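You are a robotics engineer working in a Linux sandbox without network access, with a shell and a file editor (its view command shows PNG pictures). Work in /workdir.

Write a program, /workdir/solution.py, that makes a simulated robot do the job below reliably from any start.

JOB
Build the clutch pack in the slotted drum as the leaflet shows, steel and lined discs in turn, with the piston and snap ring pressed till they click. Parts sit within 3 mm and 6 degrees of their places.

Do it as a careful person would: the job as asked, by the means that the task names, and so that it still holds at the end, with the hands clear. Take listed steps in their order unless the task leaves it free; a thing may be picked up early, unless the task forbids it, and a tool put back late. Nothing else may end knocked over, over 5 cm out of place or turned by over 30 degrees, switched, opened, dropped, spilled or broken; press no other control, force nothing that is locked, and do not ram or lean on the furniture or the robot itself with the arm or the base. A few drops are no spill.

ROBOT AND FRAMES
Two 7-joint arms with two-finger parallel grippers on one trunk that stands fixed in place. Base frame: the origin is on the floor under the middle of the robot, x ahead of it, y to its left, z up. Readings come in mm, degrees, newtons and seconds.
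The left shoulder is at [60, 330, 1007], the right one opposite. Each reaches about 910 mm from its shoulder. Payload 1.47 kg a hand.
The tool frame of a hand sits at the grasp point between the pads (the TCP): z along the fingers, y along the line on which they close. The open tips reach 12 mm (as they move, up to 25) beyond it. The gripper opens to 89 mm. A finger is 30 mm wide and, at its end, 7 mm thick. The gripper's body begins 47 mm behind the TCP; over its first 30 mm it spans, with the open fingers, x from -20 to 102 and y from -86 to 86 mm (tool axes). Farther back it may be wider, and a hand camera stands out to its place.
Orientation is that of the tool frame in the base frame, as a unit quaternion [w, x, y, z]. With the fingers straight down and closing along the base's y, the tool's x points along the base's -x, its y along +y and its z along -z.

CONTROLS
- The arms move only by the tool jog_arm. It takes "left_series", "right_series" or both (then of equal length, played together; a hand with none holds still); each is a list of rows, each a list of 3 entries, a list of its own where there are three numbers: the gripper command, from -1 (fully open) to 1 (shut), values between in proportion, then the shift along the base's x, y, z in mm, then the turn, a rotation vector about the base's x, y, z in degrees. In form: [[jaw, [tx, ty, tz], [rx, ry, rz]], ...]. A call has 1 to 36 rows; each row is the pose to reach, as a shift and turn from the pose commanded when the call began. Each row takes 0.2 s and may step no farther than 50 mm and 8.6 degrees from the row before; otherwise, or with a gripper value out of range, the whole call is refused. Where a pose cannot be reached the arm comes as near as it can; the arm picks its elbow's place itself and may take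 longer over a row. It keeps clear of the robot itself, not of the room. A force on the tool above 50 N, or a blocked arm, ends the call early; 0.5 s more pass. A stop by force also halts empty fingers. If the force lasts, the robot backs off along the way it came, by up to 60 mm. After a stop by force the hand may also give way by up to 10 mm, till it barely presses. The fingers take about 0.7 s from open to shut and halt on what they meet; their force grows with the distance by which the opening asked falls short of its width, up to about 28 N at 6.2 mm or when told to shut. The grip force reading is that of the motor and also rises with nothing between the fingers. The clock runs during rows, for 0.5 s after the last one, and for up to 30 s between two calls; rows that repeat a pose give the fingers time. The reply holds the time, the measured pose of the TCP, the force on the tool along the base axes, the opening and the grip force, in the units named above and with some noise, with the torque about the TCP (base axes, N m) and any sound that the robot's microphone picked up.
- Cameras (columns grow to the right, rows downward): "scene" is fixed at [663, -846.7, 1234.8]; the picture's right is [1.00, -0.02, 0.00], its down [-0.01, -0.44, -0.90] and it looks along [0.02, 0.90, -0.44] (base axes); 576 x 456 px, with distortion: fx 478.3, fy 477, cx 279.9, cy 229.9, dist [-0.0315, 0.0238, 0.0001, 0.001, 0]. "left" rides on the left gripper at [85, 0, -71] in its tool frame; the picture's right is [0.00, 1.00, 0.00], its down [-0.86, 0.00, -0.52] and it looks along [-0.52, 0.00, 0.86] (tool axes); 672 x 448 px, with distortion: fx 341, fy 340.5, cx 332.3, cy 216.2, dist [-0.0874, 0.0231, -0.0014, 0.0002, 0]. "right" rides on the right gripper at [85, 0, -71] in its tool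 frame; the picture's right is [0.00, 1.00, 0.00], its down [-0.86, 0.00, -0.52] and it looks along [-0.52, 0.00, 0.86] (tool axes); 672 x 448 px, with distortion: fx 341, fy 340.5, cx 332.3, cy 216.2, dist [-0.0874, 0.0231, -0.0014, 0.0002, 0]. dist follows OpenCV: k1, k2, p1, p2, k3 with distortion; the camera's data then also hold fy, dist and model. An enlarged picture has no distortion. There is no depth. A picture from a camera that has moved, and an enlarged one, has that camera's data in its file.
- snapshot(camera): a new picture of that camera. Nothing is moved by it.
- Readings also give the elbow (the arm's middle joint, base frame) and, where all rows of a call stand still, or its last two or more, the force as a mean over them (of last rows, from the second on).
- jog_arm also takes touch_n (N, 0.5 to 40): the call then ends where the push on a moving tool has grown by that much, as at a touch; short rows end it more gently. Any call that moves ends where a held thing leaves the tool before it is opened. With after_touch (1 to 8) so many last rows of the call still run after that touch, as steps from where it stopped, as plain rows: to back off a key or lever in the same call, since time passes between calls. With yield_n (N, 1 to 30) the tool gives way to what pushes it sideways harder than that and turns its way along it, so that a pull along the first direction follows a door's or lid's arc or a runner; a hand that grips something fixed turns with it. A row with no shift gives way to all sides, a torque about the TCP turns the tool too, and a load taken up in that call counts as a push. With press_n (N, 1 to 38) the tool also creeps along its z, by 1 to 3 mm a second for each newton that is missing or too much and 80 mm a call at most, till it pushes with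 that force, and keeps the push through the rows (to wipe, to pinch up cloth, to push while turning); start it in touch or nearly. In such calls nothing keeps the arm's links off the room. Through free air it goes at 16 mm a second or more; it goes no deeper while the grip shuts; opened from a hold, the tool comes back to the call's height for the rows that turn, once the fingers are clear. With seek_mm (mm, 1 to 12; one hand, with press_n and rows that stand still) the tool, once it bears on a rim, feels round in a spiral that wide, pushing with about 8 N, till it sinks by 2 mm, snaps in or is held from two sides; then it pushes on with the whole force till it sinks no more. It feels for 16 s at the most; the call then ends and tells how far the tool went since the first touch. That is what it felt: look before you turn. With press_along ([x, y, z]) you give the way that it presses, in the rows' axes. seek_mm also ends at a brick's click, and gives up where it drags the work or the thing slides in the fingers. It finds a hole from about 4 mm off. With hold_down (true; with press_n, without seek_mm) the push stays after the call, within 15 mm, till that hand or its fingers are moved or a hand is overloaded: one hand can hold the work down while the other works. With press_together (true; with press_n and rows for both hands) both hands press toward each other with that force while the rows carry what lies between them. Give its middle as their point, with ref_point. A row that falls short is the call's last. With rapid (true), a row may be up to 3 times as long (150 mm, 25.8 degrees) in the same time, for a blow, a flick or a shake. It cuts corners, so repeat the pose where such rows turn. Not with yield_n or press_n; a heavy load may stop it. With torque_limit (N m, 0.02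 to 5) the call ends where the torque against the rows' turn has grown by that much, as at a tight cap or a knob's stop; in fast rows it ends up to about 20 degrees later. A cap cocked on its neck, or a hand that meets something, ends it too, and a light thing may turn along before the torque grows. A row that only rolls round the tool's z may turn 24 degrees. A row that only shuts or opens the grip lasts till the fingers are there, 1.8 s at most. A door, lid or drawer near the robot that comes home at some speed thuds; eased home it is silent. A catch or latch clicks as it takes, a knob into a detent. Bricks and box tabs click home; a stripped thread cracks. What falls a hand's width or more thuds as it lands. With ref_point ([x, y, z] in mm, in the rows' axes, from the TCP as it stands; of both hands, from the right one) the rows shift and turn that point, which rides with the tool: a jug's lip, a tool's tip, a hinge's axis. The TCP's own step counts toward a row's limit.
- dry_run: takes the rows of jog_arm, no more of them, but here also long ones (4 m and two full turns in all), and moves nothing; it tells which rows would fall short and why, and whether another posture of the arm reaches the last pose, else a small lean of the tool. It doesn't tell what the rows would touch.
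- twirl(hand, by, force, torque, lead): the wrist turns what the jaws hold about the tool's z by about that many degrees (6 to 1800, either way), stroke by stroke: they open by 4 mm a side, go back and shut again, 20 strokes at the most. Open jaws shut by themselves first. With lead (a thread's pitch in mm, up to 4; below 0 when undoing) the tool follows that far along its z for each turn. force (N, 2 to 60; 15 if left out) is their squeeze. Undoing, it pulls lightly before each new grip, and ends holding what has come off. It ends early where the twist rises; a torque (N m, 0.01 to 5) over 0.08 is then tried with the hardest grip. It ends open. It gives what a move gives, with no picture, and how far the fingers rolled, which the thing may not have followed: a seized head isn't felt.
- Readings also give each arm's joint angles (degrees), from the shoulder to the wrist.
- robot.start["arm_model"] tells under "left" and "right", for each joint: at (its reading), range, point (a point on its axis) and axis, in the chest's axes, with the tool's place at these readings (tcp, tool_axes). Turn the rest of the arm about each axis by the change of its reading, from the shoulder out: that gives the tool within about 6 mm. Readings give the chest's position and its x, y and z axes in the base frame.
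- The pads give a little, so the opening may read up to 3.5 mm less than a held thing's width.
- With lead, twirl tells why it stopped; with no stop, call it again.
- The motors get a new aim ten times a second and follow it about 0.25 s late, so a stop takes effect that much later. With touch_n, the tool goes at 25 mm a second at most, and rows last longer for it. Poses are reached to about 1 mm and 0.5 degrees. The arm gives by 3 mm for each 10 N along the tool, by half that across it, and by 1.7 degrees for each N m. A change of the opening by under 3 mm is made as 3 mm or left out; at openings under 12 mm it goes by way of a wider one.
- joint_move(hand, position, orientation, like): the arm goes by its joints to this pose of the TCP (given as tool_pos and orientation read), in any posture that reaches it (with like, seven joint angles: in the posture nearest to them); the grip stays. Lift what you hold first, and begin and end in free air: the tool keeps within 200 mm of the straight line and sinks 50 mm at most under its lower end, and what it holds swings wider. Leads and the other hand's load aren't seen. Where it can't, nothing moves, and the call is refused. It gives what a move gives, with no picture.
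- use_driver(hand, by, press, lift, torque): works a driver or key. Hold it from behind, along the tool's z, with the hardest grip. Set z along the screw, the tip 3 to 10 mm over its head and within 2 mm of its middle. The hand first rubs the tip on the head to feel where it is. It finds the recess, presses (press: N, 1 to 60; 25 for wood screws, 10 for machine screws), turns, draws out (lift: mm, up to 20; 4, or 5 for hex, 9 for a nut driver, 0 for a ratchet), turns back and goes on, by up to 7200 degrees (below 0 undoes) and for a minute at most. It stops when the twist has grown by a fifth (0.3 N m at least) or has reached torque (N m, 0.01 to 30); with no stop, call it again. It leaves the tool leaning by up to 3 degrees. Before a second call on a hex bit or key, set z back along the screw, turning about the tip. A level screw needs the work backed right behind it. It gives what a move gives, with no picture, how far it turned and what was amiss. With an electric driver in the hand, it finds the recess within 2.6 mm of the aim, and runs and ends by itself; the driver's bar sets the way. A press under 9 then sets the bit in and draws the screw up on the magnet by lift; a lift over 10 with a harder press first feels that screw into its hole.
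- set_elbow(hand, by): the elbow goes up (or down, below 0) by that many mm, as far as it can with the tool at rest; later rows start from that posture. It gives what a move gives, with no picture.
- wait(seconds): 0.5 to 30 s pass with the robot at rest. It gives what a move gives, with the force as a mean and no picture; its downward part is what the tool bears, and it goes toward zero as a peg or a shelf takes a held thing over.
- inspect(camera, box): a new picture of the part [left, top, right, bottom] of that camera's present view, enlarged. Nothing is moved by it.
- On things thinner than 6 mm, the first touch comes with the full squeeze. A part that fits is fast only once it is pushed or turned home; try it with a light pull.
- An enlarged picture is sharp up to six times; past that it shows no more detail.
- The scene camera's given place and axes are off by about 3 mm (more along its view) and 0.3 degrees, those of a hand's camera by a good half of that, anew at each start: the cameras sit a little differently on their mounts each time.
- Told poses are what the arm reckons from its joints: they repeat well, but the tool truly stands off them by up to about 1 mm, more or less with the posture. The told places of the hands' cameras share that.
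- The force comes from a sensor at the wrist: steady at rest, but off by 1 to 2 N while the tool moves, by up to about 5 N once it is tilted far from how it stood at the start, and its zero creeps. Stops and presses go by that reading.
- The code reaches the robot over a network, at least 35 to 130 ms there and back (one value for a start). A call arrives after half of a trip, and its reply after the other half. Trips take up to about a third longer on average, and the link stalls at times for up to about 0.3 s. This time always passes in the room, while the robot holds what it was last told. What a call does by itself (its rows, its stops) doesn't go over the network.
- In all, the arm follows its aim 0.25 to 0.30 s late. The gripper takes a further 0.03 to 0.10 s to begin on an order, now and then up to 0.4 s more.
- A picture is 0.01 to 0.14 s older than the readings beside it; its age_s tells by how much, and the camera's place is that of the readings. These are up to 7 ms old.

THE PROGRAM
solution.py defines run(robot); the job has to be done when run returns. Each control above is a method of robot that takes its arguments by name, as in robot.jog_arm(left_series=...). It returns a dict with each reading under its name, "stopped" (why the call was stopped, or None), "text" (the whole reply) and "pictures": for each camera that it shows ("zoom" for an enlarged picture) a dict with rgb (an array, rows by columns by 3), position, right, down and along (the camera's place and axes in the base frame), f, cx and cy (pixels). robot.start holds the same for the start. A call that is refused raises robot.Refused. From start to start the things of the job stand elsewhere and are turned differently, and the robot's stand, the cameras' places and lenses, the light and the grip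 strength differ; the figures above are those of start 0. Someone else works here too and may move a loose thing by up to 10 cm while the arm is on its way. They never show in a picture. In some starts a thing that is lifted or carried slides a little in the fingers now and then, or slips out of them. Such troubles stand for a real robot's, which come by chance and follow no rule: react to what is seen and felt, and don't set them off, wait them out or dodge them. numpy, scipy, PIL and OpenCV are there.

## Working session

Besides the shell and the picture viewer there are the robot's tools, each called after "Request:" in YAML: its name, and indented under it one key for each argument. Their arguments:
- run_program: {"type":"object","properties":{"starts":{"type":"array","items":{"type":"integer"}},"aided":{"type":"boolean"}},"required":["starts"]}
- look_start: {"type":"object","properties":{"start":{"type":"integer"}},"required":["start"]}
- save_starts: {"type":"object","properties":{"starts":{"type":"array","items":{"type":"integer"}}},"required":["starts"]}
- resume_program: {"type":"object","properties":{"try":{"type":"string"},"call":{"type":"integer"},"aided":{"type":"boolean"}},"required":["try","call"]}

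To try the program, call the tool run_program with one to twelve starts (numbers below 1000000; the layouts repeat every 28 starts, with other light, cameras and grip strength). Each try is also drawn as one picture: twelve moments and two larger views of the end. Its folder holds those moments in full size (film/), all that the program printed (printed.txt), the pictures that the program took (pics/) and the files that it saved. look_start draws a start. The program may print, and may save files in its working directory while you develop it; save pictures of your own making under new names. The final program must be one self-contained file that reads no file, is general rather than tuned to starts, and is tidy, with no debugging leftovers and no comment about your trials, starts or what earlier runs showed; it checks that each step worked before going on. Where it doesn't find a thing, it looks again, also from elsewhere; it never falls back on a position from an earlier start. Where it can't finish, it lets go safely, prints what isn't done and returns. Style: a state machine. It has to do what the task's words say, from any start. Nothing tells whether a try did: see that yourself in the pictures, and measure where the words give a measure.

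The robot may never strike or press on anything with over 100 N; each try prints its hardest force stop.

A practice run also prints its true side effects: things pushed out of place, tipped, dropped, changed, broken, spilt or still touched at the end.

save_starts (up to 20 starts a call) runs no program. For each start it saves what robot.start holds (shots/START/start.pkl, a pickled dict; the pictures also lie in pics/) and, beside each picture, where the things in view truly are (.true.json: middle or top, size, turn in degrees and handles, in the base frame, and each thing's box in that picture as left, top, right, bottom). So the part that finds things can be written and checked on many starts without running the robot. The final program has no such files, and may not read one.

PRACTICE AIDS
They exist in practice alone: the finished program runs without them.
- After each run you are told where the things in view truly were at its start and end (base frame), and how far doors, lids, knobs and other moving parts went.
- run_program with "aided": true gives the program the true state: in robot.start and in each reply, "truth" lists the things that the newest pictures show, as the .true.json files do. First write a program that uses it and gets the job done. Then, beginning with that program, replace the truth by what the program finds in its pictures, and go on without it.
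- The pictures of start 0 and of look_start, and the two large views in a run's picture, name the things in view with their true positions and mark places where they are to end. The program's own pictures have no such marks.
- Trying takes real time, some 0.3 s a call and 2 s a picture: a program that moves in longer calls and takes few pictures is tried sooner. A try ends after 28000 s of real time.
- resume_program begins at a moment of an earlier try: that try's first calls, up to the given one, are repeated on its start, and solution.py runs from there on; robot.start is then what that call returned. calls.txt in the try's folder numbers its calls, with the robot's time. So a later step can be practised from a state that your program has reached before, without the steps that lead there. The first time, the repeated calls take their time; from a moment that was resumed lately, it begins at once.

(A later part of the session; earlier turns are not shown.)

```bash
cd /workdir && sed -n 1,590p solution.py
```

```text
"""Builds the clutch pack in the slotted drum, in the leaflet's order.

Lengths are in mm, angles in degrees, forces in N. Parts are found by fitting their outlines
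to the hand cameras' pictures. Discs and the snap ring are carried on fingers spread inside
their bore, the other parts are pinched. The hands lean outwards to reach the drum.
"""
from collections import Counter
from dataclasses import dataclass, field, replace
from functools import cache
from itertools import combinations, product

import cv2
import numpy as np
from scipy.spatial.transform import Rotation

# ---------------------------------------------------------------------------------------------
# Geometry
# ---------------------------------------------------------------------------------------------
UP = np.array([0.0, 0.0, 1.0])


def sin(angle):
    return np.sin(np.radians(angle))


def cos(angle):
    return np.cos(np.radians(angle))


def wrap(angle, period=360.0):
    return (angle + period / 2) % period - period / 2


def unit(v):
    return v / np.maximum(np.linalg.norm(v, axis=-1, keepdims=True), 1e-9)


def heading(v):
    return np.degrees(np.arctan2(v[..., 1], v[..., 0]))


def turn(vector):
    return Rotation.from_rotvec(vector, degrees=True).as_matrix()


def turn_between(first, second):
    """Rotation vector that takes one set of axes to another."""
    return Rotation.from_matrix(second @ first.T).as_rotvec(degrees=True)


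def spin(angle):
    """The turn, or an array of turns, about z."""
    c, s = cos(angle), sin(angle)
    return np.array([[c, s, 0 * c], [-s, c, 0 * c], [0 * c, 0 * c, 0 * c + 1]]).T


def tool_axes(direction, lean):
    """Fingers down, their tips leaning towards direction, with the camera on that side."""
    c, s = cos(lean), sin(lean)
    return spin(direction) @ np.array([[c, 0.0, s], [0.0, -1.0, 0.0], [s, 0.0, -c]])


class Pose:
    """A place c with axes R."""

    def __init__(self, c, R=None):
        self.c = np.array(c, float)
        self.R = np.eye(3) if R is None else R

    def __matmul__(self, other):
        return Pose(self.world(other.c), self.R @ other.R)

    def world(self, points):
        return self.c + np.asarray(points) @ self.R.T

    def local(self, points):
        return (np.asarray(points) - self.c) @ self.R

    def inverse(self):
        return Pose(-self.c @ self.R, self.R.T)

    def shifted(self, by):
        return Pose(self.c + by, self.R)

    def raised(self, height):
        return self.shifted(UP * height)

    def spun(self, angle):
        return Pose(self.c, self.R @ spin(angle))

    def level(self):
        return Pose(self.c, spin(self.yaw))

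    @property
    def tilt(self):
        return float(np.degrees(np.arccos(np.clip(self.R[2, 2], -1, 1))))

    @property
    def yaw(self):
        R = self.R
        return float(np.degrees(np.arctan2(R[1, 0] - R[0, 1], R[0, 0] + R[1, 1])))


def apart(a, b):
    """Level distance of two points."""
    return float(np.linalg.norm((np.asarray(a) - b)[:2]))


def turn_size(first, second):
    """Angle of the turn from one pose to another."""
    return float(np.linalg.norm(turn_between(first.R, second.R)))


def angle_between(a, b):
    return float(np.degrees(np.arccos(np.clip(unit(a) @ unit(b), -1, 1))))


def ring(radius, count, z=0.0):
    """Points on a circle about z."""
    angles = np.arange(count) * 360 / count
    return np.column_stack([radius * cos(angles), radius * sin(angles), np.full(count, z)])


# ---------------------------------------------------------------------------------------------
# The parts. Each has its origin in the middle of its top face and x along a lug, tooth or gap.
# An outline has a row for each edge point: place (3), tangent (3), height of the wall under the
# edge, and whether the point tells the part's yaw. The material lies left of the tangent.
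# ---------------------------------------------------------------------------------------------
def arc(radius, z=0.0, wall=0.0, start=0.0, end=360.0, bore=False, telling=False):
    count = max(2, int(abs(end - start) / 360 * np.clip(3.5 * radius, 36, 120)))
    a = start + (np.arange(count) + 0.5) * (end - start) / count
    way, one = (-1.0 if bore else 1.0), np.ones(count)
    return np.column_stack([radius * cos(a), radius * sin(a), z * one, -way * sin(a),
                            way * cos(a), 0 * one, wall * one, telling * one])


def chain(corners, wall=0.0, step=1.6):
    rows = []
    for a, b in zip(np.array(corners, float), np.array(corners[1:], float)):
        count = max(1, int(np.linalg.norm(b - a) / step))
        for share in (np.arange(count) + 0.75) / (count + 0.5):
            rows.append([*(a + share * (b - a)), *unit(b - a), wall, 1.0])
    return np.array(rows)


def around(count, *pieces):
    rows, copies = np.vstack(pieces), []
    for k in range(count):
        R = spin(360 * k / count)
        copies.append(np.column_stack([rows[:, :3] @ R.T, rows[:, 3:6] @ R.T, rows[:, 6:]]))
    return np.vstack(copies)


def lugged_outline(thickness):
    lug = [(43.7, -7.6, 0), (48.9, -7.6, 0), (48.9, 7.6, 0), (43.7, 7.6, 0)]
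    return np.vstack([arc(31.5, 0, thickness, bore=True),
                      around(6, arc(44.3, 0, thickness, 11, 49), chain(lug, thickness))])


def lined_outline():
    tooth = [(30.0, 3.7, -0.4), (26.7, 2.35, -0.4), (26.7, -2.35, -0.4), (30.0, -3.7, -0.4)]
    groove = [chain([(33.5, y, 0), (42.5, y, 0)], step=3) for y in (-0.75, 0.75)]
    return np.vstack([arc(43.4, 0, 2.4), arc(32.2, bore=True),
                      around(12, chain(tooth, step=2), *groove)])


def snap_outline():
    ends = [chain([(r * cos(a), r * sin(a), 0) for r in radii], step=0.8)
            for a, radii in ((12, (37.9, 44.4)), (-12, (44.4, 37.9)))]
    return np.vstack([arc(44.4, 0, 1.5, 14, 346), arc(38, 0, 1.5, 14, 346, bore=True), *ends])


def race_outline():
    roller = [chain([(12.0, y, 0), (15.2, y, 0)]) for y in (-0.8, 0.8)]
    return np.vstack([arc(17.0, 0, 3.5), arc(15.5), arc(10.8), arc(9.3, 0, 3.5, bore=True),
                      around(12, *roller)])


def hub_outline():
    flanks = [(25.4, -4.3, -15.5), (29.3, -2.9, -15.5), (29.3, -0.7, -13), (29.3, 0.7, -13),
              (29.3, 2.9, -15.5), (25.4, 4.3, -15.5)]
    ridge = [chain([(26.2, y, -13), (29, y, -13)], step=1.2) for y in (-0.75, 0.75)]
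    return np.vstack([arc(9.2, bore=True), arc(11.2), arc(18.0), arc(19.0, -1.0),
                      around(12, chain(flanks, step=1.2), *ridge, arc(25.5, -13, 0, 10, 20))])


def drum_outline():
    rims = [arc(r, z, 0, 13, 47) for r, z in ((50.1, 0), (46.8, 0), (45, -2.2))]
    ends = [chain([(45.5, y, z), (49, y, z)], step=1)
            for y, z in ((-10.5, 0), (10.5, 0), (-8.4, -2.2), (8.4, -2.2))]
    sides = [chain([(x, y, -4), (x, y, -32)], step=4) for x in (44.2, 49.3) for y in (-8.4, 8.4)]
    floors = [arc(r, -34, 0, -8, 8, telling=True) for r in (45.1, 50.1)]
    return np.vstack([arc(3.9, -2), arc(7.2, -2), arc(9, -4),
                      around(6, *rims, *ends, *sides, *floors)])


# Least and greatest lightness, redness and yellowness, as logarithms against the trays' colour
GREY = (-0.95, -0.15, -0.27), (9, 0.1, 0.12)
BLACK = (-9, -0.18, -9), (-0.85, 0.13, 0.05)
RED = (-9, 0.15, -0.05), (-0.4, 9, 9)
BRASS = (-1.3, -0.08, 0.13), (9, 0.38, 9)
AMBER = (-1.3, 0.015, -0.04), (9, 0.4, 9)
IRON = (-9, -0.18, -0.28), (9, 0.12, 0.14)


@dataclass(eq=False)
class Kind:
    name: str
    outline: np.ndarray
    solids: list            # rings of material: inner radius, outer radius, bottom, top
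    circles: tuple          # radii to look for from afar
    face: tuple             # radii between which the top face has its colour
    colour: tuple
    period: float = 0.0     # symmetry about its axis; 0 when round
    phase: float = 0.0      # yaw that it takes in the drum
    rest: float = 14.0      # usual height of its top face over the bench
    bore: float = 0.0       # radius in which the fingers spread
    boss: tuple = ()        # or what they pinch: radius, bottom, top
    tread: tuple = ()       # where finger tips can stand on it: least radius, height
    radius: float = field(init=False)
    height: float = field(init=False)
    keyed: bool = field(init=False)     # whether its outline tells its yaw

    def __post_init__(self):
        self.radius = max(solid[1] for solid in self.solids)
        self.height = -min(solid[2] for solid in self.solids)
        self.keyed = bool(self.outline[:, 7].any())


PISTON = Kind("piston", np.vstack([arc(44.3, 0, 16.5), arc(37.9, bore=True), arc(15.9, -3),
                                   arc(12.0, -3, bore=True)]),
              [(37.9, 44.3, -18, 0), (12, 44.3, -18, -12), (11, 16.9, -18, -3)],
              (44.3, 37.9, 14.0), (39, 43), GREY, rest=30, boss=(16.9, -12, -3), tread=(12, -3))
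SPRING = Kind("spring pack", np.vstack([arc(29.6, 0, 8.4), arc(17.6, 0, 8.4, bore=True)]),
              [(17.6, 29.6, -9, 0)], (29.6, 17.6), (20, 27), BLACK, period=360, phase=90, rest=21,
              boss=(29.6, -9, 0), tread=(19, 0))
RACE = Kind("thrust race", race_outline(), [(9.3, 17, -4, 0)], (16.3, 10.2), (12, 15), AMBER,
            period=30, phase=15, rest=16, boss=(17, -4, 0), tread=(12, 0))
STEEL = Kind("steel disc", lugged_outline(2.4), [(31.5, 47, -2.4, 0)], (44.3, 31.5), (34, 42),
             GREY, period=60, bore=31.5, tread=(29, 0))
LINED = Kind("lined disc", lined_outline(), [(26.5, 43.4, -2.4, 0)], (43.4, 32.2), (34, 42),
             RED, period=30, bore=26.7, tread=(29, 0))
BACKING = Kind("backing disc", lugged_outline(4), [(31.5, 47, -4, 0)], (44.3, 31.5), (34, 42),
               BLACK, period=60, rest=16, bore=31.5, tread=(29, 0))
HUB = Kind("hub", hub_outline(), [(9.3, 19, -13, 0), (9.3, 29.5, -33, -13)], (10.2, 18.5),
           (9.9, 10.7), BRASS, period=30, phase=15, rest=42, boss=(19, -13, 0), tread=(12, 0))
SNAP = Kind("snap ring", snap_outline(), [(37.9, 44.4, -2, 0)], (44.4, 37.9), (40, 42.5), BRASS,
            period=360, bore=37.9, tread=(35, 0))
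DRUM = Kind("drum", drum_outline(), [(45, 50, -72, 0), (0, 9, -72, -2), (0, 50, -72, -49)],
            (50, 46.5, 7.2, 3.9), (48, 49.5), IRON, period=60, rest=77)
LEAFLET_ORDER = (PISTON, SPRING, RACE) + (STEEL, LINED) * 4 + (BACKING, HUB, SNAP)


@dataclass(eq=False)
class Thing:
    kind: Kind
    pose: Pose
    score: float = 0.0

    def core(self):
        """Points along the middle of its material."""
        return self.pose.world(np.vstack([ring((r0 + r1) / 2, 36, (z0 + z1) / 2)
                                          for r0, r1, z0, z1 in self.kind.solids]))

    def lowest(self):
        return self.pose.world(ring(self.kind.radius, 24, -self.kind.height))[:, 2].min()

    def distance(self, points):
        """Signed distance of points from its material."""
        p = self.pose.local(points)
        r, z = np.hypot(p[..., 0], p[..., 1]), p[..., 2]
        nearest = np.inf
        for r0, r1, z0, z1 in self.kind.solids:
            across = np.maximum(r0 - r, r - r1) if r0 else r - r1
            along = np.maximum(z0 - z, z - z1)
            outside = np.hypot(np.maximum(across, 0), np.maximum(along, 0))
            nearest = np.minimum(nearest, outside + np.minimum(np.maximum(across, along), 0))
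        return nearest

    def hides(self, points, eye, margin=0.0):
        """Which points it hides from an eye."""
        p, e = self.pose.local(points), self.pose.local(eye)
        slope = (e - p)[:, :2] / np.maximum(e[2] - p[:, 2:], 1e-3)
        hidden = np.zeros(len(p), bool)
        for r0, r1, z0, z1 in self.kind.solids:
            low, high = np.maximum(z0 - p[:, 2], 1.0), z1 - p[:, 2]
            radii = [np.linalg.norm(p[:, :2] + slope * (low + k * (high - low))[:, None], axis=1)
                     for k in (0, 0.25, 0.5, 0.75, 1)]
            hidden |= ((high > 1.0) & (np.max(radii, 0) > r0 - margin)
                       & (np.min(radii, 0) < r1 + margin))
        return hidden


# ---------------------------------------------------------------------------------------------
# The hand, in tool axes
# ---------------------------------------------------------------------------------------------
FULL_OPEN = 89.0
PAD_HALF, PAD_THICK = 15.0, 7.3
CAMERA_PLACE = np.array([85.0, 0.0, -71.0])
CLEAR_SIGHT = np.array([-0.35, 0.0, 0.937])     # a line of sight that passes the fingers
SHOULDERS = {"left": np.array([60.0, 330.0, 1007.0]), "right": np.array([60.0, -330.0, 1007.0])}
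WRIST_TO_TCP, WRIST_OFFSET, FULL_STRETCH = 247.0, 76.0, 645.0


def tip_reach(opening):
    """How far the finger tips lie beyond the TCP; the fingers swing on 55 mm links."""
    return np.sqrt(55.0 ** 2 - (opening / 2 - 9.0) ** 2) - 30.04


def finger_blocks(opening):
    """Corners of the convex pieces of both fingers: pad, backing, knuckle and outer link."""
    def block(half, profile):
        return np.array([(x, opening / 2 + y, tip_reach(opening) - back)
                         for x in (-half, half) for y, back in profile])

    blocks = [block(PAD_HALF, [(0, 0), (PAD_THICK, 0), (PAD_THICK, 38), (0, 38)]),
              block(7.5, [(7, 9), (13.5, 9), (13.5, 38), (7, 38)]),
              block(15, [(3, 37), (14, 37), (17, 43), (14, 72), (0, 72)]),
              block(7.5, [(14, 38), (48, 62), (50, 72), (14, 52)])]
    return blocks + [b * [1, -1, 1] for b in blocks]


@cache
def hand_points(opening, flex=0):
    """Points along the edges of the fingers and of the gripper's body.

    Fingers that spread against something fold in: their roots stand wider by flex than their tips.
    """
    body = np.array([(x, y, -47.0) for x in (-20, 102) for y in (-45, 45)])
    edges = [(a, b) for a, b in combinations(body, 2)]
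    for block in finger_blocks(opening):
        near, far = np.split(block, 2)
        edges += [*zip(near, far), *zip(near, np.roll(near, 1, 0)), *zip(far, np.roll(far, 1, 0))]
    steps = [2.5 if max(a[2], b[2]) > -5 else 6.0 for a, b in edges]
    points = np.vstack([np.linspace(a, b, 2 + int(np.linalg.norm(b - a) / step))
                        for (a, b), step in zip(edges, steps)])
    share = np.minimum((tip_reach(opening) - points[:, 2]) / 38, 1)
    points[:, 1] += np.sign(points[:, 1]) * share * flex / 2
    return points


def finger_outline(opening):
    """The edges of both fingers that stand out against the room in the hand's camera."""
    tip, y = tip_reach(opening), opening / 2 + 0.4
    one = np.vstack([chain([(11, y, tip - 0.7), (-11, y, tip - 0.7)], step=1),
                     chain([(-14.4, y, tip - 5), (-14.4, y, tip - 28)], step=1),
                     chain([(14.45, y + 6.5, tip - 0.55), (14.45, y + 3, tip - 0.55)], step=0.3),
                     chain([(15, y + 7.4, tip - 4), (15, y + 7.4, tip - 16)], step=1)])
    return np.vstack([one, one * [1, -1, 1, 1, -1, 1, 1, 1]])


# ---------------------------------------------------------------------------------------------
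# Vision
# ---------------------------------------------------------------------------------------------
def tone_of(picture):
    """Logarithms of a picture's colours, with the grain smoothed away."""
    return cv2.GaussianBlur(np.log(np.asarray(picture["rgb"], np.float32) + 14), (0, 0), 0.8)


def colour_cast(pictures):
    """The tint of the pictures' bright parts, which are the trays."""
    tones = np.vstack([tone_of(picture)[::4, ::4].reshape(-1, 3) for picture in pictures])
    low, high = np.percentile(tones[:, 1], (78, 94))
    bright = np.median(tones[(tones[:, 1] >= low) & (tones[:, 1] <= high)], 0)
    return bright - bright[1]


class View:
    """An enlarged (undistorted) picture with its camera, and the fingers that stand in it."""

    def __init__(self, picture, tool, opening, offset=(0, 0, 0), cast=(0, 0, 0)):
        self.rgb = np.asarray(picture["rgb"])
        self.f, self.middle = picture["f"], np.array([picture["cx"], picture["cy"]])
        self.axes = np.array([picture[key] for key in ("right", "down", "along")], float)
        self.eye = np.array(picture["position"], float) + tool.R @ offset
        self.tone = tone_of(picture)
        self.white = np.percentile(self.tone[::4, ::4, 1], 92) + np.array(cast)
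        self.tool = tool
        self.free = np.zeros(self.rgb.shape[:2], np.uint8)
        self.free[3:-3, 3:-3] = 1
        for block in finger_blocks(opening):
            grown = block + 1.2 * np.sign(block - block.mean(0))
            hull = cv2.convexHull(np.round(self.pixels(tool.world(grown))).astype(np.int32))
            cv2.fillConvexPoly(self.free, hull, 0)

    def pixels(self, points):
        p = (points - self.eye) @ self.axes.T
        return self.middle + self.f * p[..., :2] / np.maximum(p[..., 2:], 1.0)

    def scale(self, point):
        """Pixels to the millimetre at a point."""
        return self.f / max((point - self.eye) @ self.axes[2], 1.0)

    def onto_level(self, pixels, z):
        rays = np.column_stack([(pixels - self.middle) / self.f, np.ones(len(pixels))]) @ self.axes
        return self.eye + rays * (z - self.eye[2]) / np.minimum(rays[:, 2:], -0.05)

    def sample(self, pixels, picture=None):
        pixels = pixels.astype(np.float32)
        picture = self.tone if picture is None else picture
        return cv2.remap(picture, pixels[..., 0], pixels[..., 1], cv2.INTER_LINEAR)

    def shows(self, points):
        return self.sample(self.pixels(points)[None], self.free)[0] > 0

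    def edges_across(self, points, tangents, reach):
        """Edges met on lines across an outline, within reach (mm) of its points.

        Gives the edges' offsets (mm) and strengths (0 to 1), and for each point the direction in
        space whose motion changes the offset.
        """
        scale = self.scale(points.mean(0))
        pixels = self.pixels(points)
        along = unit(self.pixels(points + 0.1 * tangents) - pixels)
        across = np.column_stack([along[:, 1], -along[:, 0]])
        steps = np.arange(-np.ceil(reach * scale) - 2, np.ceil(reach * scale) + 3)
        line = pixels[:, None] + across[:, None] * steps[:, None]
        side = along[:, None] * np.clip(0.45 * scale, 0.8, 2.0)
        tone = (self.sample(line - side) + self.sample(line) + self.sample(line + side)) / 3
        slope = np.linalg.norm(tone[:, 2:] - tone[:, :-2], axis=2)
        before, here, after = slope[:, :-2], slope[:, 1:-1], slope[:, 2:]
        peak = (here >= before) & (here > after)
        fine = 0.5 * (after - before) / np.maximum(2 * here - before - after, 1e-6)
        offsets = (steps[2:-2] + np.clip(fine, -0.5, 0.5)) / scale
        strengths = peak * here ** 2 / (here ** 2 + 0.11 ** 2)
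        p = (points - self.eye) @ self.axes.T
        sway = np.column_stack([across, -(across * p[:, :2]).sum(1) / p[:, 2]])
        return offsets, strengths, (sway * self.f / p[:, 2:] / scale) @ self.axes


def visible_edges(kind, pose, view, screens=()):
    """Points and tangents of the outline that a view should show, and which of them tell yaw."""
    rows = kind.outline
    eye = pose.local(view.eye)
    outward = np.column_stack([rows[:, 4], -rows[:, 3], np.zeros(len(rows))])
    facing = (outward * unit(eye - rows[:, :3])).sum(1)
    feet = rows[rows[:, 6] * facing * view.scale(pose.c) > 2.0].copy()
    feet[:, 2] -= feet[:, 6]
    rows = np.vstack([rows, feet])
    points, tangents = pose.world(rows[:, :3]), rows[:, 3:6] @ pose.R.T
    seen = view.shows(points) & ~Thing(kind, pose).hides(points, view.eye, -0.8)
    seen &= np.abs((tangents * unit(view.eye - points)).sum(1)) < 0.97
    for screen in screens:
        seen &= ~screen.hides(points, view.eye, 0.8)
    return points[seen], tangents[seen], rows[seen, 7] > 0


def best_step(offsets, strengths, jacobian, widths, stiffness):
    """The step that lays an outline on the edges near it, narrowing what counts as near."""
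    step = np.zeros(jacobian.shape[1])
    for width in widths:
        pull = strengths * np.exp(-0.5 * ((offsets - (jacobian @ step)[:, None]) / width) ** 2)
        total = pull.sum(1)
        aim = (pull * offsets).sum(1) / (total + 1e-9)
        weighted = jacobian * (total / (total + 0.25))[:, None]
        step = np.linalg.solve(weighted.T @ jacobian + np.diag(stiffness), weighted.T @ aim)
    return step


def agreement(kind, pose, views, screens=(), telling_only=False):
    """Share of the outline that lies on edges, and how many of its points are in view."""
    hits = [np.zeros(0)]
    for view in views:
        points, tangents, telling = visible_edges(kind, pose, view, screens)
        if telling_only:
            points, tangents = points[telling], tangents[telling]
        if len(points):
            width = max(0.3, 0.8 / view.scale(pose.c))
            offsets, strengths, _ = view.edges_across(points, tangents, 2 * width)
            hits.append((strengths * np.exp(-0.5 * (offsets / width) ** 2)).max(1))
    hits = np.concatenate(hits)
    return float(hits.sum() / (len(hits) + 10)), len(hits)


def fit(kind, pose, views, widths, screens=(), free="xyztw", round_only=False):
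    """Moves a pose till its outline lies on the pictures' edges.

    free names what may change: x, y, z, t(ilt) and w (yaw). With round_only the edges that tell
    the yaw are left out.
    """
    stiffness = np.array([0.05 if key in free else 1e9 for key in "xyzttw"])
    if round_only or not kind.keyed:
        stiffness[5] = 1e9
    for width in widths:
        reach = 2.5 * width + 0.3
        found = []
        for view in views:
            points, tangents, telling = visible_edges(kind, pose, view, screens)
            if round_only:
                points, tangents = points[~telling], tangents[~telling]
            if len(points) > 10:
                offsets, strengths, sway = view.edges_across(points, tangents, reach)
                best = np.argsort(-strengths * np.exp(-0.1 * (offsets / width) ** 2), 1)[:, :3]
                turning = np.cross(points - pose.c, sway) @ pose.R / kind.radius
                found.append((np.take_along_axis(offsets, best, 1),
                              np.take_along_axis(strengths, best, 1), np.hstack([sway, turning])))
        if not found:
            break
        offsets, strengths, jacobian = (np.vstack(column) for column in zip(*found))
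        step = best_step(offsets, strengths, jacobian, width * np.linspace(1, 0.7, 4),
                         stiffness + 0.3 * width ** 2)
        pose = Pose(pose.c + step[:3], pose.R @ turn(np.degrees(step[3:] / kind.radius)))
    return pose


def best_yaw(kind, pose, views, screens=()):
    """The pose turned about its own axis to where lugs, teeth or gap show."""
    if not kind.keyed:
        return pose
    if kind is SNAP:
        angles = np.arange(0, 360, 2.0)
        points = pose.world(ring(41.2, len(angles)))
        votes = np.zeros(len(angles))
        for view in views:
            seen = view.shows(points) & ~np.any([s.hides(points, view.eye, 1) for s in screens], 0)
            tone = view.sample(view.pixels(points)[None])[0]
            yellow = tone[:, :2].mean(1) - tone[:, 2]
            if seen.sum() > 30:
                votes += seen * np.clip(np.median(yellow[seen]) - yellow - 0.2, -0.2, 0.3)
        gap = sum(np.roll(votes, k) for k in range(-5, 6))
        return pose.spun(angles[np.argmax(gap)])
    angles = np.arange(0, kind.period, 2.0) - kind.period / 2
    scores = [agreement(kind, pose.spun(a), views, screens, True)[0] for a in angles]
    return pose.spun(angles[np.argmax(scores)])


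COARSE, FINE = (2.5, 1.6, 1.0, 0.6), (0.8, 0.5, 0.3, 0.2)


def refine(kind, pose, views, screens=(), free="xyztw"):
    """A close fit from a pose that is good to about a millimetre and a few degrees."""
    pose = fit(kind, pose, views, (1.2,) + FINE, screens, free)
    return Thing(kind, pose, agreement(kind, pose, views, screens)[0])


def reorient(thing, views, screens=()):
    """The same thing, also tried at other yaws."""
    turned = refine(thing.kind, best_yaw(thing.kind, thing.pose, views, screens), views, screens)
    return turned if turned.score > thing.score + 0.01 else thing


def locate(kind, pose, views, screens=()):
    """A close fit from a rough place, whatever the tilt and yaw."""
    free = "xyzw" if kind is DRUM else "xyztw"
    ray = unit(np.mean([unit(view.eye - pose.c) for view in views], 0))
    starts = [pose.shifted(ray * depth) for depth in (0, -7, 7)]
    if "t" in free:
        starts += [Pose(pose.c, turn(tilt) @ pose.level().R) for tilt in ring(13, 6)]
    fits = [fit(kind, start, views, COARSE, screens, free, True) for start in starts]
    fits.sort(key=lambda p: -round_agreement(kind, p, views, screens))
    best = None
    for k, rough in enumerate(fits[:3]):
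        if any(angle_between(rough.R[:, 2], other.R[:, 2]) < 2 for other in fits[:k]):
            continue
        thing = refine(kind, best_yaw(kind, rough, views, screens), views, screens, free)
        if best is None or thing.score > best.score:
            best = thing
    return best


def round_agreement(kind, pose, views, screens):
    """Share of the outline that lies on edges, without the parts that depend on the yaw."""
    share, count = agreement(kind, pose, views, screens)
    if not kind.period:
        return share
    telling, told = agreement(kind, pose, views, screens, True)
    return (share * (count + 10) - telling * (told + 10)) / (count - told + 10)


def camera_offset(view, opening):
    """Where the camera truly sits against its told place (tool axes), and how well that fits."""
    rows = finger_outline(opening)
    points, tangents = view.tool.world(rows[:, :3]), rows[:, 3:6] @ view.tool.R.T
    light = view.tone.mean(2, keepdims=True).repeat(3, 2)
    black = np.median(light[view.free == 0])
    silhouette = np.clip(light, black + 0.35, black + 0.85)
    plain = cv2.GaussianBlur(view.rgb.astype(np.float32) / 70, (0, 0), 0.8)
    shift = np.zeros(3)
    for width in (3, 2, 1.2, 0.6, 0.4, 0.3, 0.2):
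        view.tone = silhouette if width > 0.5 else plain
        edges = view.edges_across(points + shift, tangents, 2.5 * width + 0.3)
        shift += best_step(*edges, width * np.linspace(1, 0.7, 4), np.full(3, 0.05))
    strengths = view.edges_across(points + shift, tangents, 0.5)[1]
    return -shift @ view.tool.R, float(strengths.max(1).mean())


GLARE = np.log(250 + 14)        # tone at which a colour is washed out


def coloured_like(kind, tones):
```

```bash
cd /workdir && sed -n 590,1130p solution.py
```

```text
def coloured_like(kind, tones):
    """Which tones (0 for a picture's brightest parts) have the colour of the kind's top face."""
    red, green, blue = np.moveaxis(tones, -1, 0)
    colours = np.stack([green, red - green, green - blue], -1)
    return np.all((colours > kind.colour[0]) & (colours < kind.colour[1]), -1)


def colour_share(thing, views, screens=()):
    """Share of the top face, as far as it is in view, that has the right colour."""
    points = thing.pose.world(np.vstack([ring(r, 90) for r in np.linspace(*thing.kind.face, 3)]))
    right = [np.arange(10) < 5]
    for view in views:
        seen = view.shows(points) & ~np.any([s.hides(points, view.eye, 1) for s in screens], 0)
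        tones = view.sample(view.pixels(points)[None])[0][seen]
        right.append(coloured_like(thing.kind, tones[tones[:, 0] < GLARE] - view.white))
    return float(np.mean(np.concatenate(right)))


def convincing(thing, views, screens, least_score):
    return thing.score > least_score and colour_share(thing, views, screens) > 0.4


def circle_peaks(view, kind, z):
    """Places, with their scores, where a view laid flat at a height shows the kind's circles."""
    rows, columns = view.free.shape
    corners = view.onto_level(np.array([[0, 0], [columns, 0], [0, rows], [columns, rows]]), z)
    low = np.maximum(corners.min(0), view.eye - 400)[:2]
    high = np.minimum(corners.max(0), view.eye + 400)[:2]
    x, y = np.meshgrid(np.arange(low[0], high[0]), np.arange(low[1], high[1]))
    pixels = view.pixels(np.dstack([x, y, np.full(x.shape, z)]))
    tone = view.sample(pixels)
    seen = cv2.erode(view.sample(pixels, view.free), np.ones((5, 5), np.uint8))
    dx, dy = (cv2.Sobel(tone, cv2.CV_32F, *order) / 4 for order in ((1, 0), (0, 1)))
    weight = seen / ((dx * dx + dy * dy).sum(2) + 0.15 ** 2)
    ways = (dx * dx - dy * dy).sum(2) * weight, 2 * (dx * dy).sum(2) * weight

    reach = int(max(kind.circles)) + 5
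    u, v = np.meshgrid(*[np.arange(-reach, reach + 1.0)] * 2)
    radius, twice = np.hypot(u, v), 2 * np.arctan2(v, u)
    rings = sum(np.exp(-0.5 * ((radius - r) / (0.8 + 0.02 * r)) ** 2) / r for r in kind.circles)
    score = sum(cv2.filter2D(way, -1, rings * wave / rings.sum(), borderType=cv2.BORDER_CONSTANT)
                for way, wave in zip(ways, (np.cos(twice), np.sin(twice))))
    face = np.abs(radius - np.mean(kind.face)) < np.ptp(kind.face) / 2 + 0.5
    right = np.float32(seen * coloured_like(kind, tone - view.white))
    score *= np.sqrt(np.abs(cv2.filter2D(right, -1, face / face.sum())))
    peaks = (score == cv2.dilate(score, np.ones((15, 15), np.uint8))) & (score > 0.1)
    return [(s, np.array([a, b, z])) for s, a, b in zip(score[peaks], x[peaks], y[peaks])]


def likely_places(views, kind, z, count):
    """The best places at which the views show a kind's circles at about a height."""
    peaks, places = [peak for view in views for peak in circle_peaks(view, kind, z)], []
    for _, place in sorted(peaks, key=lambda peak: -peak[0]):
        if all(apart(place, other.c) > 10 for other in places):
            places.append(Pose(place))
    return places[:count]


def nearest_views(views, point):
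    views = [view for view in views if view.shows(point + ring(25, 6)).any()]
    return sorted(views, key=lambda view: apart(view.eye, point))


def clash(a, b):
    """Whether two things claim the same room."""
    if apart(a.pose.c, b.pose.c) < 9 and abs(a.pose.c[2] - b.pose.c[2]) < 9:
        return True
    return any(np.mean(other.distance(one.core()) < -0.5) > 0.25 for one, other in ((a, b), (b, a)))


def find_things(views, wanted, bench, known=(), faint=None):
    """The things besides the known ones that the views show, as many of a kind as wanted.

    If none of the kind named as faint is found, a poor fit of it counts too.
    """
    guesses = [Thing(kind, place) for kind, count in wanted.items()
               for place in likely_places(views, kind, bench + kind.rest, 7 + 2 * count)]
    found = []

    def has_room(thing):
        return (sum(t.kind is thing.kind for t in found) < wanted[thing.kind]
                and not any(clash(thing, other) for other in [*known, *found]))

    def take_those_that_fit(candidates, least_score):
        fits = []
        for guess in filter(has_room, candidates):
            near = nearest_views(views, guess.pose.c)
            screens = [t for t in [*known, *found] if apart(t.pose.c, guess.pose.c) < 110]
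            thing = locate(guess.kind, guess.pose, near, screens)
            # Views from afar disagree by a millimetre or two, so each one is judged by itself
            thing.score = np.mean([refine(thing.kind, thing.pose, [view], screens, "xy").score
                                   for view in near[:2]])
            if thing.score > least_score and (share := colour_share(thing, near, screens)) > 0.45:
                fits.append((thing.score + 0.2 * share + 0.1 * len(thing.kind.solids), thing))
        for _, thing in sorted(fits, key=lambda pair: -pair[0]):
            if has_room(thing):
                found.append(thing)

    take_those_that_fit(guesses, 0.6)
    take_those_that_fit(guesses, 0.4)
    if all(thing.kind is not faint for thing in found):
        take_those_that_fit([guess for guess in guesses if guess.kind is faint], 0.28)
    return found


# ---------------------------------------------------------------------------------------------
# The station: the drum with its kit trays. Its frame sits in the middle of the drum's rim, with
# x away from the robot.
# ---------------------------------------------------------------------------------------------
BENCH_HEIGHT = 750.0
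BENCH_TOP, TRAY_TOP, RAIL_TOP = -77.0, -72.5, -65.0
SLOT_HALF, SLOT_FLOOR = 8.4, -34.0
TRAYS = [(-58, 280, 121.5, 188), (-58, -280, 121.5, 188), (-154.5, 0, 36, 76)]
RAIL_PAIRS = [(x, y, 16 if (x, y) == (10, -410) else 26, 42)     # middle, half gap, half length
              for x in (-125, 10) for y in (-410, -280, -150, 150, 280, 410)]
RAIL_PAIRS += [(-155, 38, 17, 28), (-155, -42, 9, 18)]
BLOCKS = np.array([(*tray, TRAY_TOP) for tray in TRAYS] + [(0, 0, 41, 73, RAIL_TOP)]
                  + [(x + side * gap, y, 2.5, half, RAIL_TOP)
                     for x, y, gap, half in RAIL_PAIRS for side in (-1, 1)])
KIT = Kind("trays", np.vstack([chain([(x + i * a, y + j * b, TRAY_TOP) for i, j in
                                      ((-1, -1), (1, -1), (1, 1), (-1, 1), (-1, -1))], step=8)
                               for x, y, a, b in TRAYS]),
           [(0, 300, -200, -100)], (), (), GREY, period=180)
SEAT_TOPS = [-30.0, -33.0, -29.0] + [-27.6 + 2.4 * k for k in range(8)] + [-6.8, 4.0, -4.8]


class Station:
    def __init__(self, drum, views):
        frame = drum.spun(90)
        trays = fit(KIT, frame, views, (5, 3, 1.5, 0.8), free="xyw")
        self.frame = Pose(frame.c, trays.R) if apart(trays.c, frame.c) < 4 else frame
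        self.drum = Thing(DRUM, drum)
        self.stack = []         # what is in the drum, in the drum's frame
        self.spurned = []       # poses of the tool in which a grasp has failed

    def clearance(self, points, things=()):
        """Least distance of points from the bench, the trays, the drum, the stack and things."""
        p = self.frame.local(points)
        low, high = p.min(0), p.max(0)
        nearest = low[2] - BENCH_TOP
        near = np.all(np.abs(BLOCKS[:, :2] - (low + high)[:2] / 2)
                      < BLOCKS[:, 2:4] + (high - low)[:2] / 2 + 10, 1)
        deep = p[p[:, 2] < RAIL_TOP + 10]
        if len(deep) and near.any():
            blocks = BLOCKS[near, None]
            gaps = np.dstack([np.abs(deep[:, :2] - blocks[..., :2]) - blocks[..., 2:4],
                              deep[:, 2] - blocks[..., 4]])
            nearest = min(nearest, np.min(np.linalg.norm(np.maximum(gaps, 0), axis=2)
                                          + np.minimum(gaps.max(2), 0)))
        p = self.drum.pose.local(points)
        radius = np.hypot(p[:, 0], p[:, 1])
        near = (radius < DRUM.radius + 10) & (p[:, 2] < 10)
        if near.any():
            p, radius = p[near], radius[near]
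            in_slot = np.min([SLOT_HALF - radius * sin(np.abs(wrap(heading(p), 60))),
                              p[:, 2] - SLOT_FLOOR, radius - 20], 0)
            nearest = min(nearest, np.maximum(self.drum.distance(points[near]), in_slot).min(),
                          *[thing.distance(p).min() for thing in self.stack[-6:]])
        middle = points.mean(0)
        for thing in things:
            if apart(thing.pose.c, middle) < 130:
                nearest = min(nearest, thing.distance(points).min())
        return float(nearest)

    def settle(self, thing):
        """Lifts a thing that was measured a little too low out of what it lies on."""
        under = thing.pose.world(ring(0.9 * thing.kind.radius, 36, -thing.kind.height))
        thing.pose = thing.pose.raised(np.clip(-self.clearance(under), 0, 3))

    def holds(self, pose):
        """Whether a pose lies in the drum or on it."""
        return apart(pose.c, self.frame.c) < DRUM.radius

    def hover(self, kind):
        """Height of a part's top face at which it passes over the drum."""
        return self.frame.c[2] + HOVER + max(kind.height, 10)

    def seat(self):
        """Where the next part goes."""
        step = len(self.stack)
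        return self.drum.pose.raised(SEAT_TOPS[step]).spun(LEAFLET_ORDER[step].phase)

    def seats(self, thing):
        """Whether the next part lies on its seat."""
        off = self.seat().inverse() @ thing.pose
        turned = thing.kind.keyed and abs(wrap(off.yaw, thing.kind.period)) > 4
        highest = 6.0 if thing.kind in (PISTON, SNAP) else 2.2     # these still have to click
        return np.hypot(*off.c[:2]) < 2.6 and off.c[2] < highest and off.tilt < 4.5 and not turned

    def contents(self):
        return [Thing(thing.kind, self.drum.pose @ thing.pose) for thing in self.stack]

    def follow_drum(self, views, part):
        """Finds the drum anew, as it has some play in its nest. Gives its place."""
        screens = [part, *self.contents()]
        seen = refine(DRUM, self.drum.pose, views, screens, "xyw")
        for angle in (-4, 4) if len(views) > 1 else ():
            other = refine(DRUM, seen.pose.spun(angle), views, screens, "xyw")
            seen = other if other.score > seen.score + 0.02 else seen
        if seen.score > 0.35 and apart(seen.pose.c, self.drum.pose.c) < 2.5:
            self.drum.pose = seen.pose
        return self.drum.pose.c

    def free_places(self, kind, things):
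        """Where a part could be set down: on free rails, and the piston also on a level disc."""
        bases = [(self.frame.world([x, y, RAIL_TOP]), None)
                 for x, y, gap, _ in RAIL_PAIRS if 0.45 < gap / kind.radius < 0.7]
        bases += [(disc.pose.c, disc) for disc in things
                  if kind is PISTON and disc.kind is STEEL and disc.pose.tilt < 3]
        return [Pose(base + kind.height * UP, self.drum.pose.spun(kind.phase).R)
                for base, under in bases
                if all(t is under or apart(base, t.pose.c) > kind.radius + t.kind.radius + 10
                       for t in things)]


def lies_on(upper, lower):
    rim = lower.pose.world(np.vstack([ring(r, 72, top) for r0, r1, _, top in lower.kind.solids
                                      for r in (r0 + 1, r1 - 1)]))
    return upper.hides(rim, upper.pose.c + 2000 * UP).sum() > 2


# ---------------------------------------------------------------------------------------------
# Planning: every choice has a cost, which is infinite where it can't be done
# ---------------------------------------------------------------------------------------------
HOVER = 14.0        # of a carried part or the finger tips over the drum's rim
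AWKWARD = 7.5       # cost of a grasp from which a detour is considered


@dataclass(frozen=True, eq=False)
class Grasp:
    side: str
    tool: Pose          # in the part's frame
    meeting: int        # opening at which the fingers meet the part
    coming: int         # openings to ask for
    holding: int
    leaving: int
    cost: float

    def shape(self):
        return hand_points(self.meeting, max(self.holding - self.meeting, 0))

    def depth(self):
        """How far the fingers reach under the part's top face."""
        return -self.tool.world(self.shape())[:, 2].min()


def stretch(side, place, axes):
    """Distance from the shoulder to the wrist."""
    x, y, z = np.einsum("...i,...ij->j...", SHOULDERS[side] - place, axes)
    return np.hypot(z + WRIST_TO_TCP, np.hypot(x, y) - WRIST_OFFSET)


def reach_costs(side, frame, turns, tool, top, spare=0.0):
    """Costs of a tool pose, given in a frame, for turns of that frame; also lifted to a height."""
    spins = frame.R @ spin(turns)
    place, axes = frame.c + spins @ tool.c, spins @ tool.R
    lifted = place + UP * (top - frame.c[2])
    longest = np.maximum(stretch(side, place, axes), stretch(side, lifted, axes))
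    direction = heading(axes[..., 0])
    twist = direction - heading(place - SHOULDERS[side])
    costs = (np.maximum(longest - FULL_STRETCH + 15, 0) / 15) ** 2 + (twist / 70) ** 2
    usable = ((longest < FULL_STRETCH - spare) & (np.abs(direction) < 89 - spare)
              & (axes[:, 2, 2] < -cos(50)))
    return np.where(usable, costs, np.inf)


def room_cost(clearance):
    return 3 * np.exp(-clearance / 0.8) if clearance > 0.25 else np.inf


def with_low_corners_at(x, z, lean, opening):
    """The tool's pose, leaning towards x, with the low corners of its finger tips at x and z."""
    axes = tool_axes(0, lean)
    return Pose(np.array([x, 0, z]) - axes @ [-PAD_HALF, 0, tip_reach(opening)], axes)


def bore_grasps(kind, side, lean):
    """Grasps with a finger in the bore, and the turns about it at which the fingers find a hold.

    The other finger spreads against the opposite side, or it pinches the band from outside.
    """
    slope = max(np.tan(np.radians(lean)), 1e-6)
    deepest = 9 * cos(lean) + 7.5 * sin(lean) - 2.4     # keeps the pads' backing off the part
    for depth in np.arange(1.0, deepest):
        near, far = -depth * slope, min(2 * PAD_HALF * cos(lean), depth / slope)
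        half, far_depth = (far - near) / 2, depth - 2 * PAD_HALF * sin(lean)
        turns, across = np.arange(0, 360, 10), np.sqrt(kind.bore ** 2 - half ** 2)
        wedge = half / kind.bore / slope
        if kind is LINED:                       # two teeth bear on the finger
            turns, across = np.arange(15, 360, 30), 25.2
            cost = 0.8 * max(5.5 - depth, 0) ** 2 + 0.6 * max(12 - half, 0)
        elif far_depth >= 2:                    # both corners of the finger bear
            cost = 0.5 * max(5.5 - far_depth, 0) ** 2
        elif far_depth < -1.5 and wedge < 0.9:  # the sloping tip bears, and wedges the part off
            cost = 0.9 * max(5.5 - depth, 0) ** 2 + 2 * wedge ** 2 + 0.3 * max(depth - 7, 0)
        else:
            continue
        if kind is not SNAP and depth > 2:      # the ring is too thin to stay on spread fingers
            meeting = round(2 * (across - PAD_THICK))
            tool = with_low_corners_at(-half - near, -depth, lean, meeting)
            yield Grasp(side, tool, meeting, meeting - 6, meeting + 8, meeting - 5,
                        cost + 0.04 * lean), turns
        outside = -kind.outline[:, 0].min()
        meeting = round(outside - across)
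        tool = with_low_corners_at(-half - near, -depth, lean, meeting)
        for sign in (1, -1):
            usable = (np.abs(wrap(sign * turns - 50)) < 75 if kind is SNAP  # the gap stays in view
                      else (turns % 60 == 30) | (kind is LINED))            # on a lug
            yield Grasp(side, tool.shifted([0, sign * (outside + across) / 2, 0]), meeting,
                        meeting + 9, 0, meeting + 9,
                        0.4 * cost + 0.04 * lean + 6 * (kind is not SNAP)), turns[usable]


def pinch_grasps(kind, side, lean):
    radius, bottom, top = kind.boss
    meeting = round(2 * radius)
    leaving = meeting + (2 if kind is SPRING else 5)
    for inset in (PAD_HALF * cos(lean), 10.0, 6.5):
        for depth in np.arange(3.0, -bottom + 4):
            length = min(depth - inset * np.tan(np.radians(lean)), -bottom) + top
            if length > 2:
                cost = 16 / length - 0.05 * inset + 0.06 * lean
                tool = with_low_corners_at(-inset, -depth, lean, meeting)
                yield (Grasp(side, tool, meeting, meeting + 8, 0, leaving, cost),
                       np.arange(0, 360, 10))


def plan_release(station, kind, grasp, held, seat, things, earlier=None, spare=0.0):
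    """Cost, and pose of the tool, of the best way to let a held part go on or just over a seat."""
    greatest_drop = 0 if kind in (PISTON, HUB) else 36 if kind is SPRING else 20
    turns = np.arange(0, 360, kind.period or 10)
    costs = reach_costs(grasp.side, seat, turns, held.inverse(), station.hover(kind), spare)
    if earlier is not None:
        costs += 5 * (np.abs(wrap(turns - (seat.inverse() @ earlier @ held).yaw)) > 5)
    points = np.vstack([grasp.shape(), hand_points(grasp.leaving - 1)])
    least, best = np.inf, None
    for k in np.argsort(costs):
        tool, drop = seat.spun(turns[k]) @ held.inverse(), 0.0
        while drop <= greatest_drop and costs[k] + 0.15 * drop < least:
            room = station.clearance(tool.raised(drop).world(points), things)
            cost = costs[k] + 0.15 * drop + room_cost(room)
            if cost < least:
                least, best = cost, tool.raised(drop)
            drop += max(1.0 + drop // 8, np.floor(-room))
    return least, best


def plan_grasp(station, thing, seat, things, sides=tuple(SHOULDERS)):
    """The best grasp with which a hand can take a part and put it on a seat, or None."""
    kind, options = thing.kind, []
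    period, top = kind.period or 10, station.hover(kind)
    for side in sides:
        for lean in range(0, 42, 3):
            for grasp, turns in (bore_grasps if kind.bore else pinch_grasps)(kind, side, lean):
                taking = grasp.cost + reach_costs(side, thing.pose, turns, grasp.tool, top)
                putting = reach_costs(side, seat, np.arange(0, 360, 5), grasp.tool, top)
                putting = putting.reshape(-1, int(period) // 5).min(0)[turns % int(period) // 5]
                options += [(a + b, a, angle, grasp) for a, b, angle in zip(taking, putting, turns)
                            if a + b < np.inf]
    least, best, releases = np.inf, None, {}
    for bound, cost, angle, grasp in sorted(options, key=lambda option: option[0]):
        key = grasp, angle % period
        if bound >= least:
            break
        if cost + releases.get(key, 0) >= least:
            continue
        tool = Pose(np.zeros(3), spin(angle)) @ grasp.tool
        at = thing.pose @ tool
        coming, meeting = at.world(hand_points(grasp.coming)), at.world(grasp.shape())
        cost += room_cost(min(station.clearance(np.vstack([coming, meeting]), things),
                              thing.distance(coming).min() + 0.8))
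        cost += 4 * sum(apart(old.c, at.c) < 30 and turn_size(old, at) < 14
                        for old in station.spurned)
        if cost < least and key not in releases:
            releases[key] = plan_release(station, kind, grasp, tool.inverse(), seat, things,
                                         spare=5.0)[0]
        if cost + releases.get(key, 0) < least:
            least = cost + releases[key]
            best = replace(grasp, tool=tool, cost=least)
    return best


def plan_move(station, thing, things, detour):
    """Seat and grasp for the part that is due: the drum, or first a place where it lies better.

    Without detour, such a place is chosen only if there is no grasp at all for the drum.
    """
    seat = station.seat()
    grasp = plan_grasp(station, thing, seat, things)
    best, least = (seat, grasp), grasp.cost if grasp else np.inf
    if least < AWKWARD or grasp and not detour:
        return best
    for place in station.free_places(thing.kind, things):
        onward = plan_grasp(station, Thing(thing.kind, place), seat, things)
        grasp = onward and onward.cost + 2 < least and plan_grasp(station, thing, place, things)
        if grasp and max(grasp.cost, onward.cost) + 2 < least:
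            best, least = (place, grasp), max(grasp.cost, onward.cost) + 2
    return best


def plan_aside(station, thing, things):
    """Seat and grasp with which a thing gets out of the way."""
    places = station.free_places(thing.kind, [thing, *things])
    for place in sorted(places, key=lambda place: apart(place.c, thing.pose.c)):
        if grasp := plan_grasp(station, thing, place, things):
            return place, grasp
    return None, None


def plan_touch(station, thing):
    """Hand and tool pose that set both finger tips on a thing in the drum, astride the post."""
    radius, z = thing.kind.tread
    opening, turns = round(2 * radius), np.arange(0, 360, 10)
    if thing.kind is SNAP:
        turns = turns[np.abs(wrap(turns + 90, 180)) > 25]       # clear of the gap
    least, best = np.inf, {}
    for side, lean in product(SHOULDERS, range(15, 42, 3)):
        tool = with_low_corners_at(0, z, lean, opening)
        costs = 0.05 * lean + reach_costs(side, thing.pose, turns, tool, station.hover(thing.kind))
        for angle, cost in zip(turns, costs):
            if cost < least:
                at = thing.pose.spun(angle) @ tool
                cost += room_cost(station.clearance(at.raised(1).world(hand_points(opening))))
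                if cost < least:
                    least, best = cost, {side: at}
    return best


def plan_ring_press(station):
    """Poses of both hands, leaning apart, with a corner of their shut fingers on the snap ring.

    The ring tips up unless it is pushed at both ends of a diameter; that one misses its gap.
    """
    poses = {}
    for side, sign in (("left", 1), ("right", -1)):
        axes = station.frame.R @ turn([-20 * sign, 0, 0]) @ tool_axes(0, 35)
        corner = min(hand_points(0) @ axes.T, key=lambda point: point[2])
        poses[side] = Pose(station.seat().world(41.5 * sign * spin(152)[:, 0]) - corner, axes)
    return poses


# ---------------------------------------------------------------------------------------------
# An arm with its gripper and camera
# ---------------------------------------------------------------------------------------------
TOUCH = 4.0             # push that ends a guarded move
CLICK_FORCE = 42.0      # the most that both hands together push with
EASY_POSTURE = [0, 0, 0, 100, 0, 70, 0]


class Hand:
    def __init__(self, robot, side):
        self.robot, self.side = robot, side
        self.read(robot.start)
        self.aim, self.opening = self.pose, self.width
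        self.lens = robot.start["pictures"][side]
        self.mount = self.pose.inverse() @ Pose(self.lens["position"], np.column_stack(
            [self.lens[key] for key in ("right", "down", "along")]))
        self.offset = np.zeros(3)   # of the camera against its told place
        self.cast = np.zeros(3)     # of the camera's colours
        self.drum_place = None      # each hand sees the drum a little elsewhere
        self.home = Pose([600, 1.35 * SHOULDERS[side][1], 1030], tool_axes(0, 30))

    def read(self, reply):
        self.reply = reply
        w, x, y, z = reply[self.side + "_orientation"]
        axes = Rotation.from_quat([x, y, z, w]).as_matrix()
        self.pose = Pose(reply[self.side + "_tool_pos"], axes)
        self.force = np.array(reply[self.side + "_force"])
        self.width = reply[self.side + "_grip_width"]
        self.twisted = np.abs(reply[self.side + "_joint angles"][:5:2]).max() > 50
        self.stopped = bool(reply.get("stopped")) or "out of reach" in reply["text"]
        self.clicked = any(sound in (reply.get("heard") or "") for sound in ("snap", "click"))

    def swing_to(self, goal):
        """Goes to a pose by the joints, ending with the elbow up and the wrist untwisted."""
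        x, y, z, w = Rotation.from_matrix(goal.R).as_quat()
        try:
            self.read(self.robot.joint_move(hand=self.side, position=goal.c.tolist(),
                                            orientation=[w, x, y, z], like=EASY_POSTURE))
            self.aim = self.pose
        except self.robot.Refused:
            self.move(goal)

    def play(self, poses, **options):
        """One call with a row for each pose. Tells whether it got there."""
        jaw = float(np.clip(1 - 2 * self.opening / FULL_OPEN, -1, 1))
        rows = [[jaw, (pose.c - self.aim.c).tolist(), turn_between(self.aim.R, pose.R).tolist()]
                for pose in poses]
        self.read(self.robot.jog_arm(**{self.side + "_series": rows}, **options))
        give = 4 + 1.5 * np.linalg.norm(self.force)
        self.stopped |= np.linalg.norm(self.pose.c - poses[-1].c) > give
        self.aim = self.pose if self.stopped else poses[-1]
        return not self.stopped

    def move(self, *goals, pace=45.0, **options):
        """Eases from pose to pose, at most pace mm to a row. Tells whether nothing stopped it."""
        poses, last = [], self.aim
        for goal in goals:
            shift, rotation = goal.c - last.c, turn_between(last.R, goal.R)
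            count = int(1.5 * max(np.linalg.norm(shift) / pace, np.linalg.norm(rotation) / 8)) + 1
            for share in np.arange(1, count + 1) / count:
                share = share * share * (3 - 2 * share)
                poses.append(Pose(last.c + share * shift, turn(share * rotation) @ last.R))
            last = goal
        poses.append(last)
        if not all(self.play(poses[k:k + 36], **options) for k in range(0, len(poses), 36)):
            return False
        if not options and np.linalg.norm(self.pose.c - last.c) > 1.5 and self.force[2] < 1.5:
            self.aim = Pose(self.pose.c, last.R)        # make up for what the arm fell short
            self.play([last, last])
        return not self.stopped

    def feel(self, goal, touch=TOUCH):
        """Goes slowly to a pose, or till it touches something."""
        return self.move(goal, pace=6, touch_n=touch)

    def set_opening(self, opening):
        self.opening = opening
        self.play([self.aim])

    def rock(self, point, swing, end=0.0):
        """Swings to and fro about the upright through a point of the tool, dying away at end."""
        axis, phases = Pose(self.aim.world(point)), np.arange(45, 1081, 45)
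        angles = (end * np.minimum(phases / 360, 1)
                  + swing * np.minimum(2 - phases / 540, 1) * sin(phases))
        self.play([axis.spun(angle) @ axis.inverse() @ self.aim for angle in angles])

    def sink(self, goal, step, most, unloaded):
        """Goes down to a place step by step, pushing with at most a force, and giving way to what
        it meets at the side. unloaded is the force reading in free air."""
        pauses = 0
        while self.pose.c[2] > goal[2] + 0.4 and pauses < 5:
            push = self.force - unloaded
            sideways = np.linalg.norm(push[:2])
            if sideways > (0.7 if push[2] > 1.3 else 1.4):
                give = unit(push[:2]) * min(0.2 + 0.15 * sideways, 0.9)
            else:
                give = np.clip((goal - self.aim.c)[:2], -0.15, 0.15) * (push[2] < 1.3)
            strain = max(push[2], 0.7 * sideways) / most
            down = min(step * max(1 - strain ** 2, 0), self.pose.c[2] - goal[2])
            pauses = pauses + 1 if strain > 0.85 else 0
```

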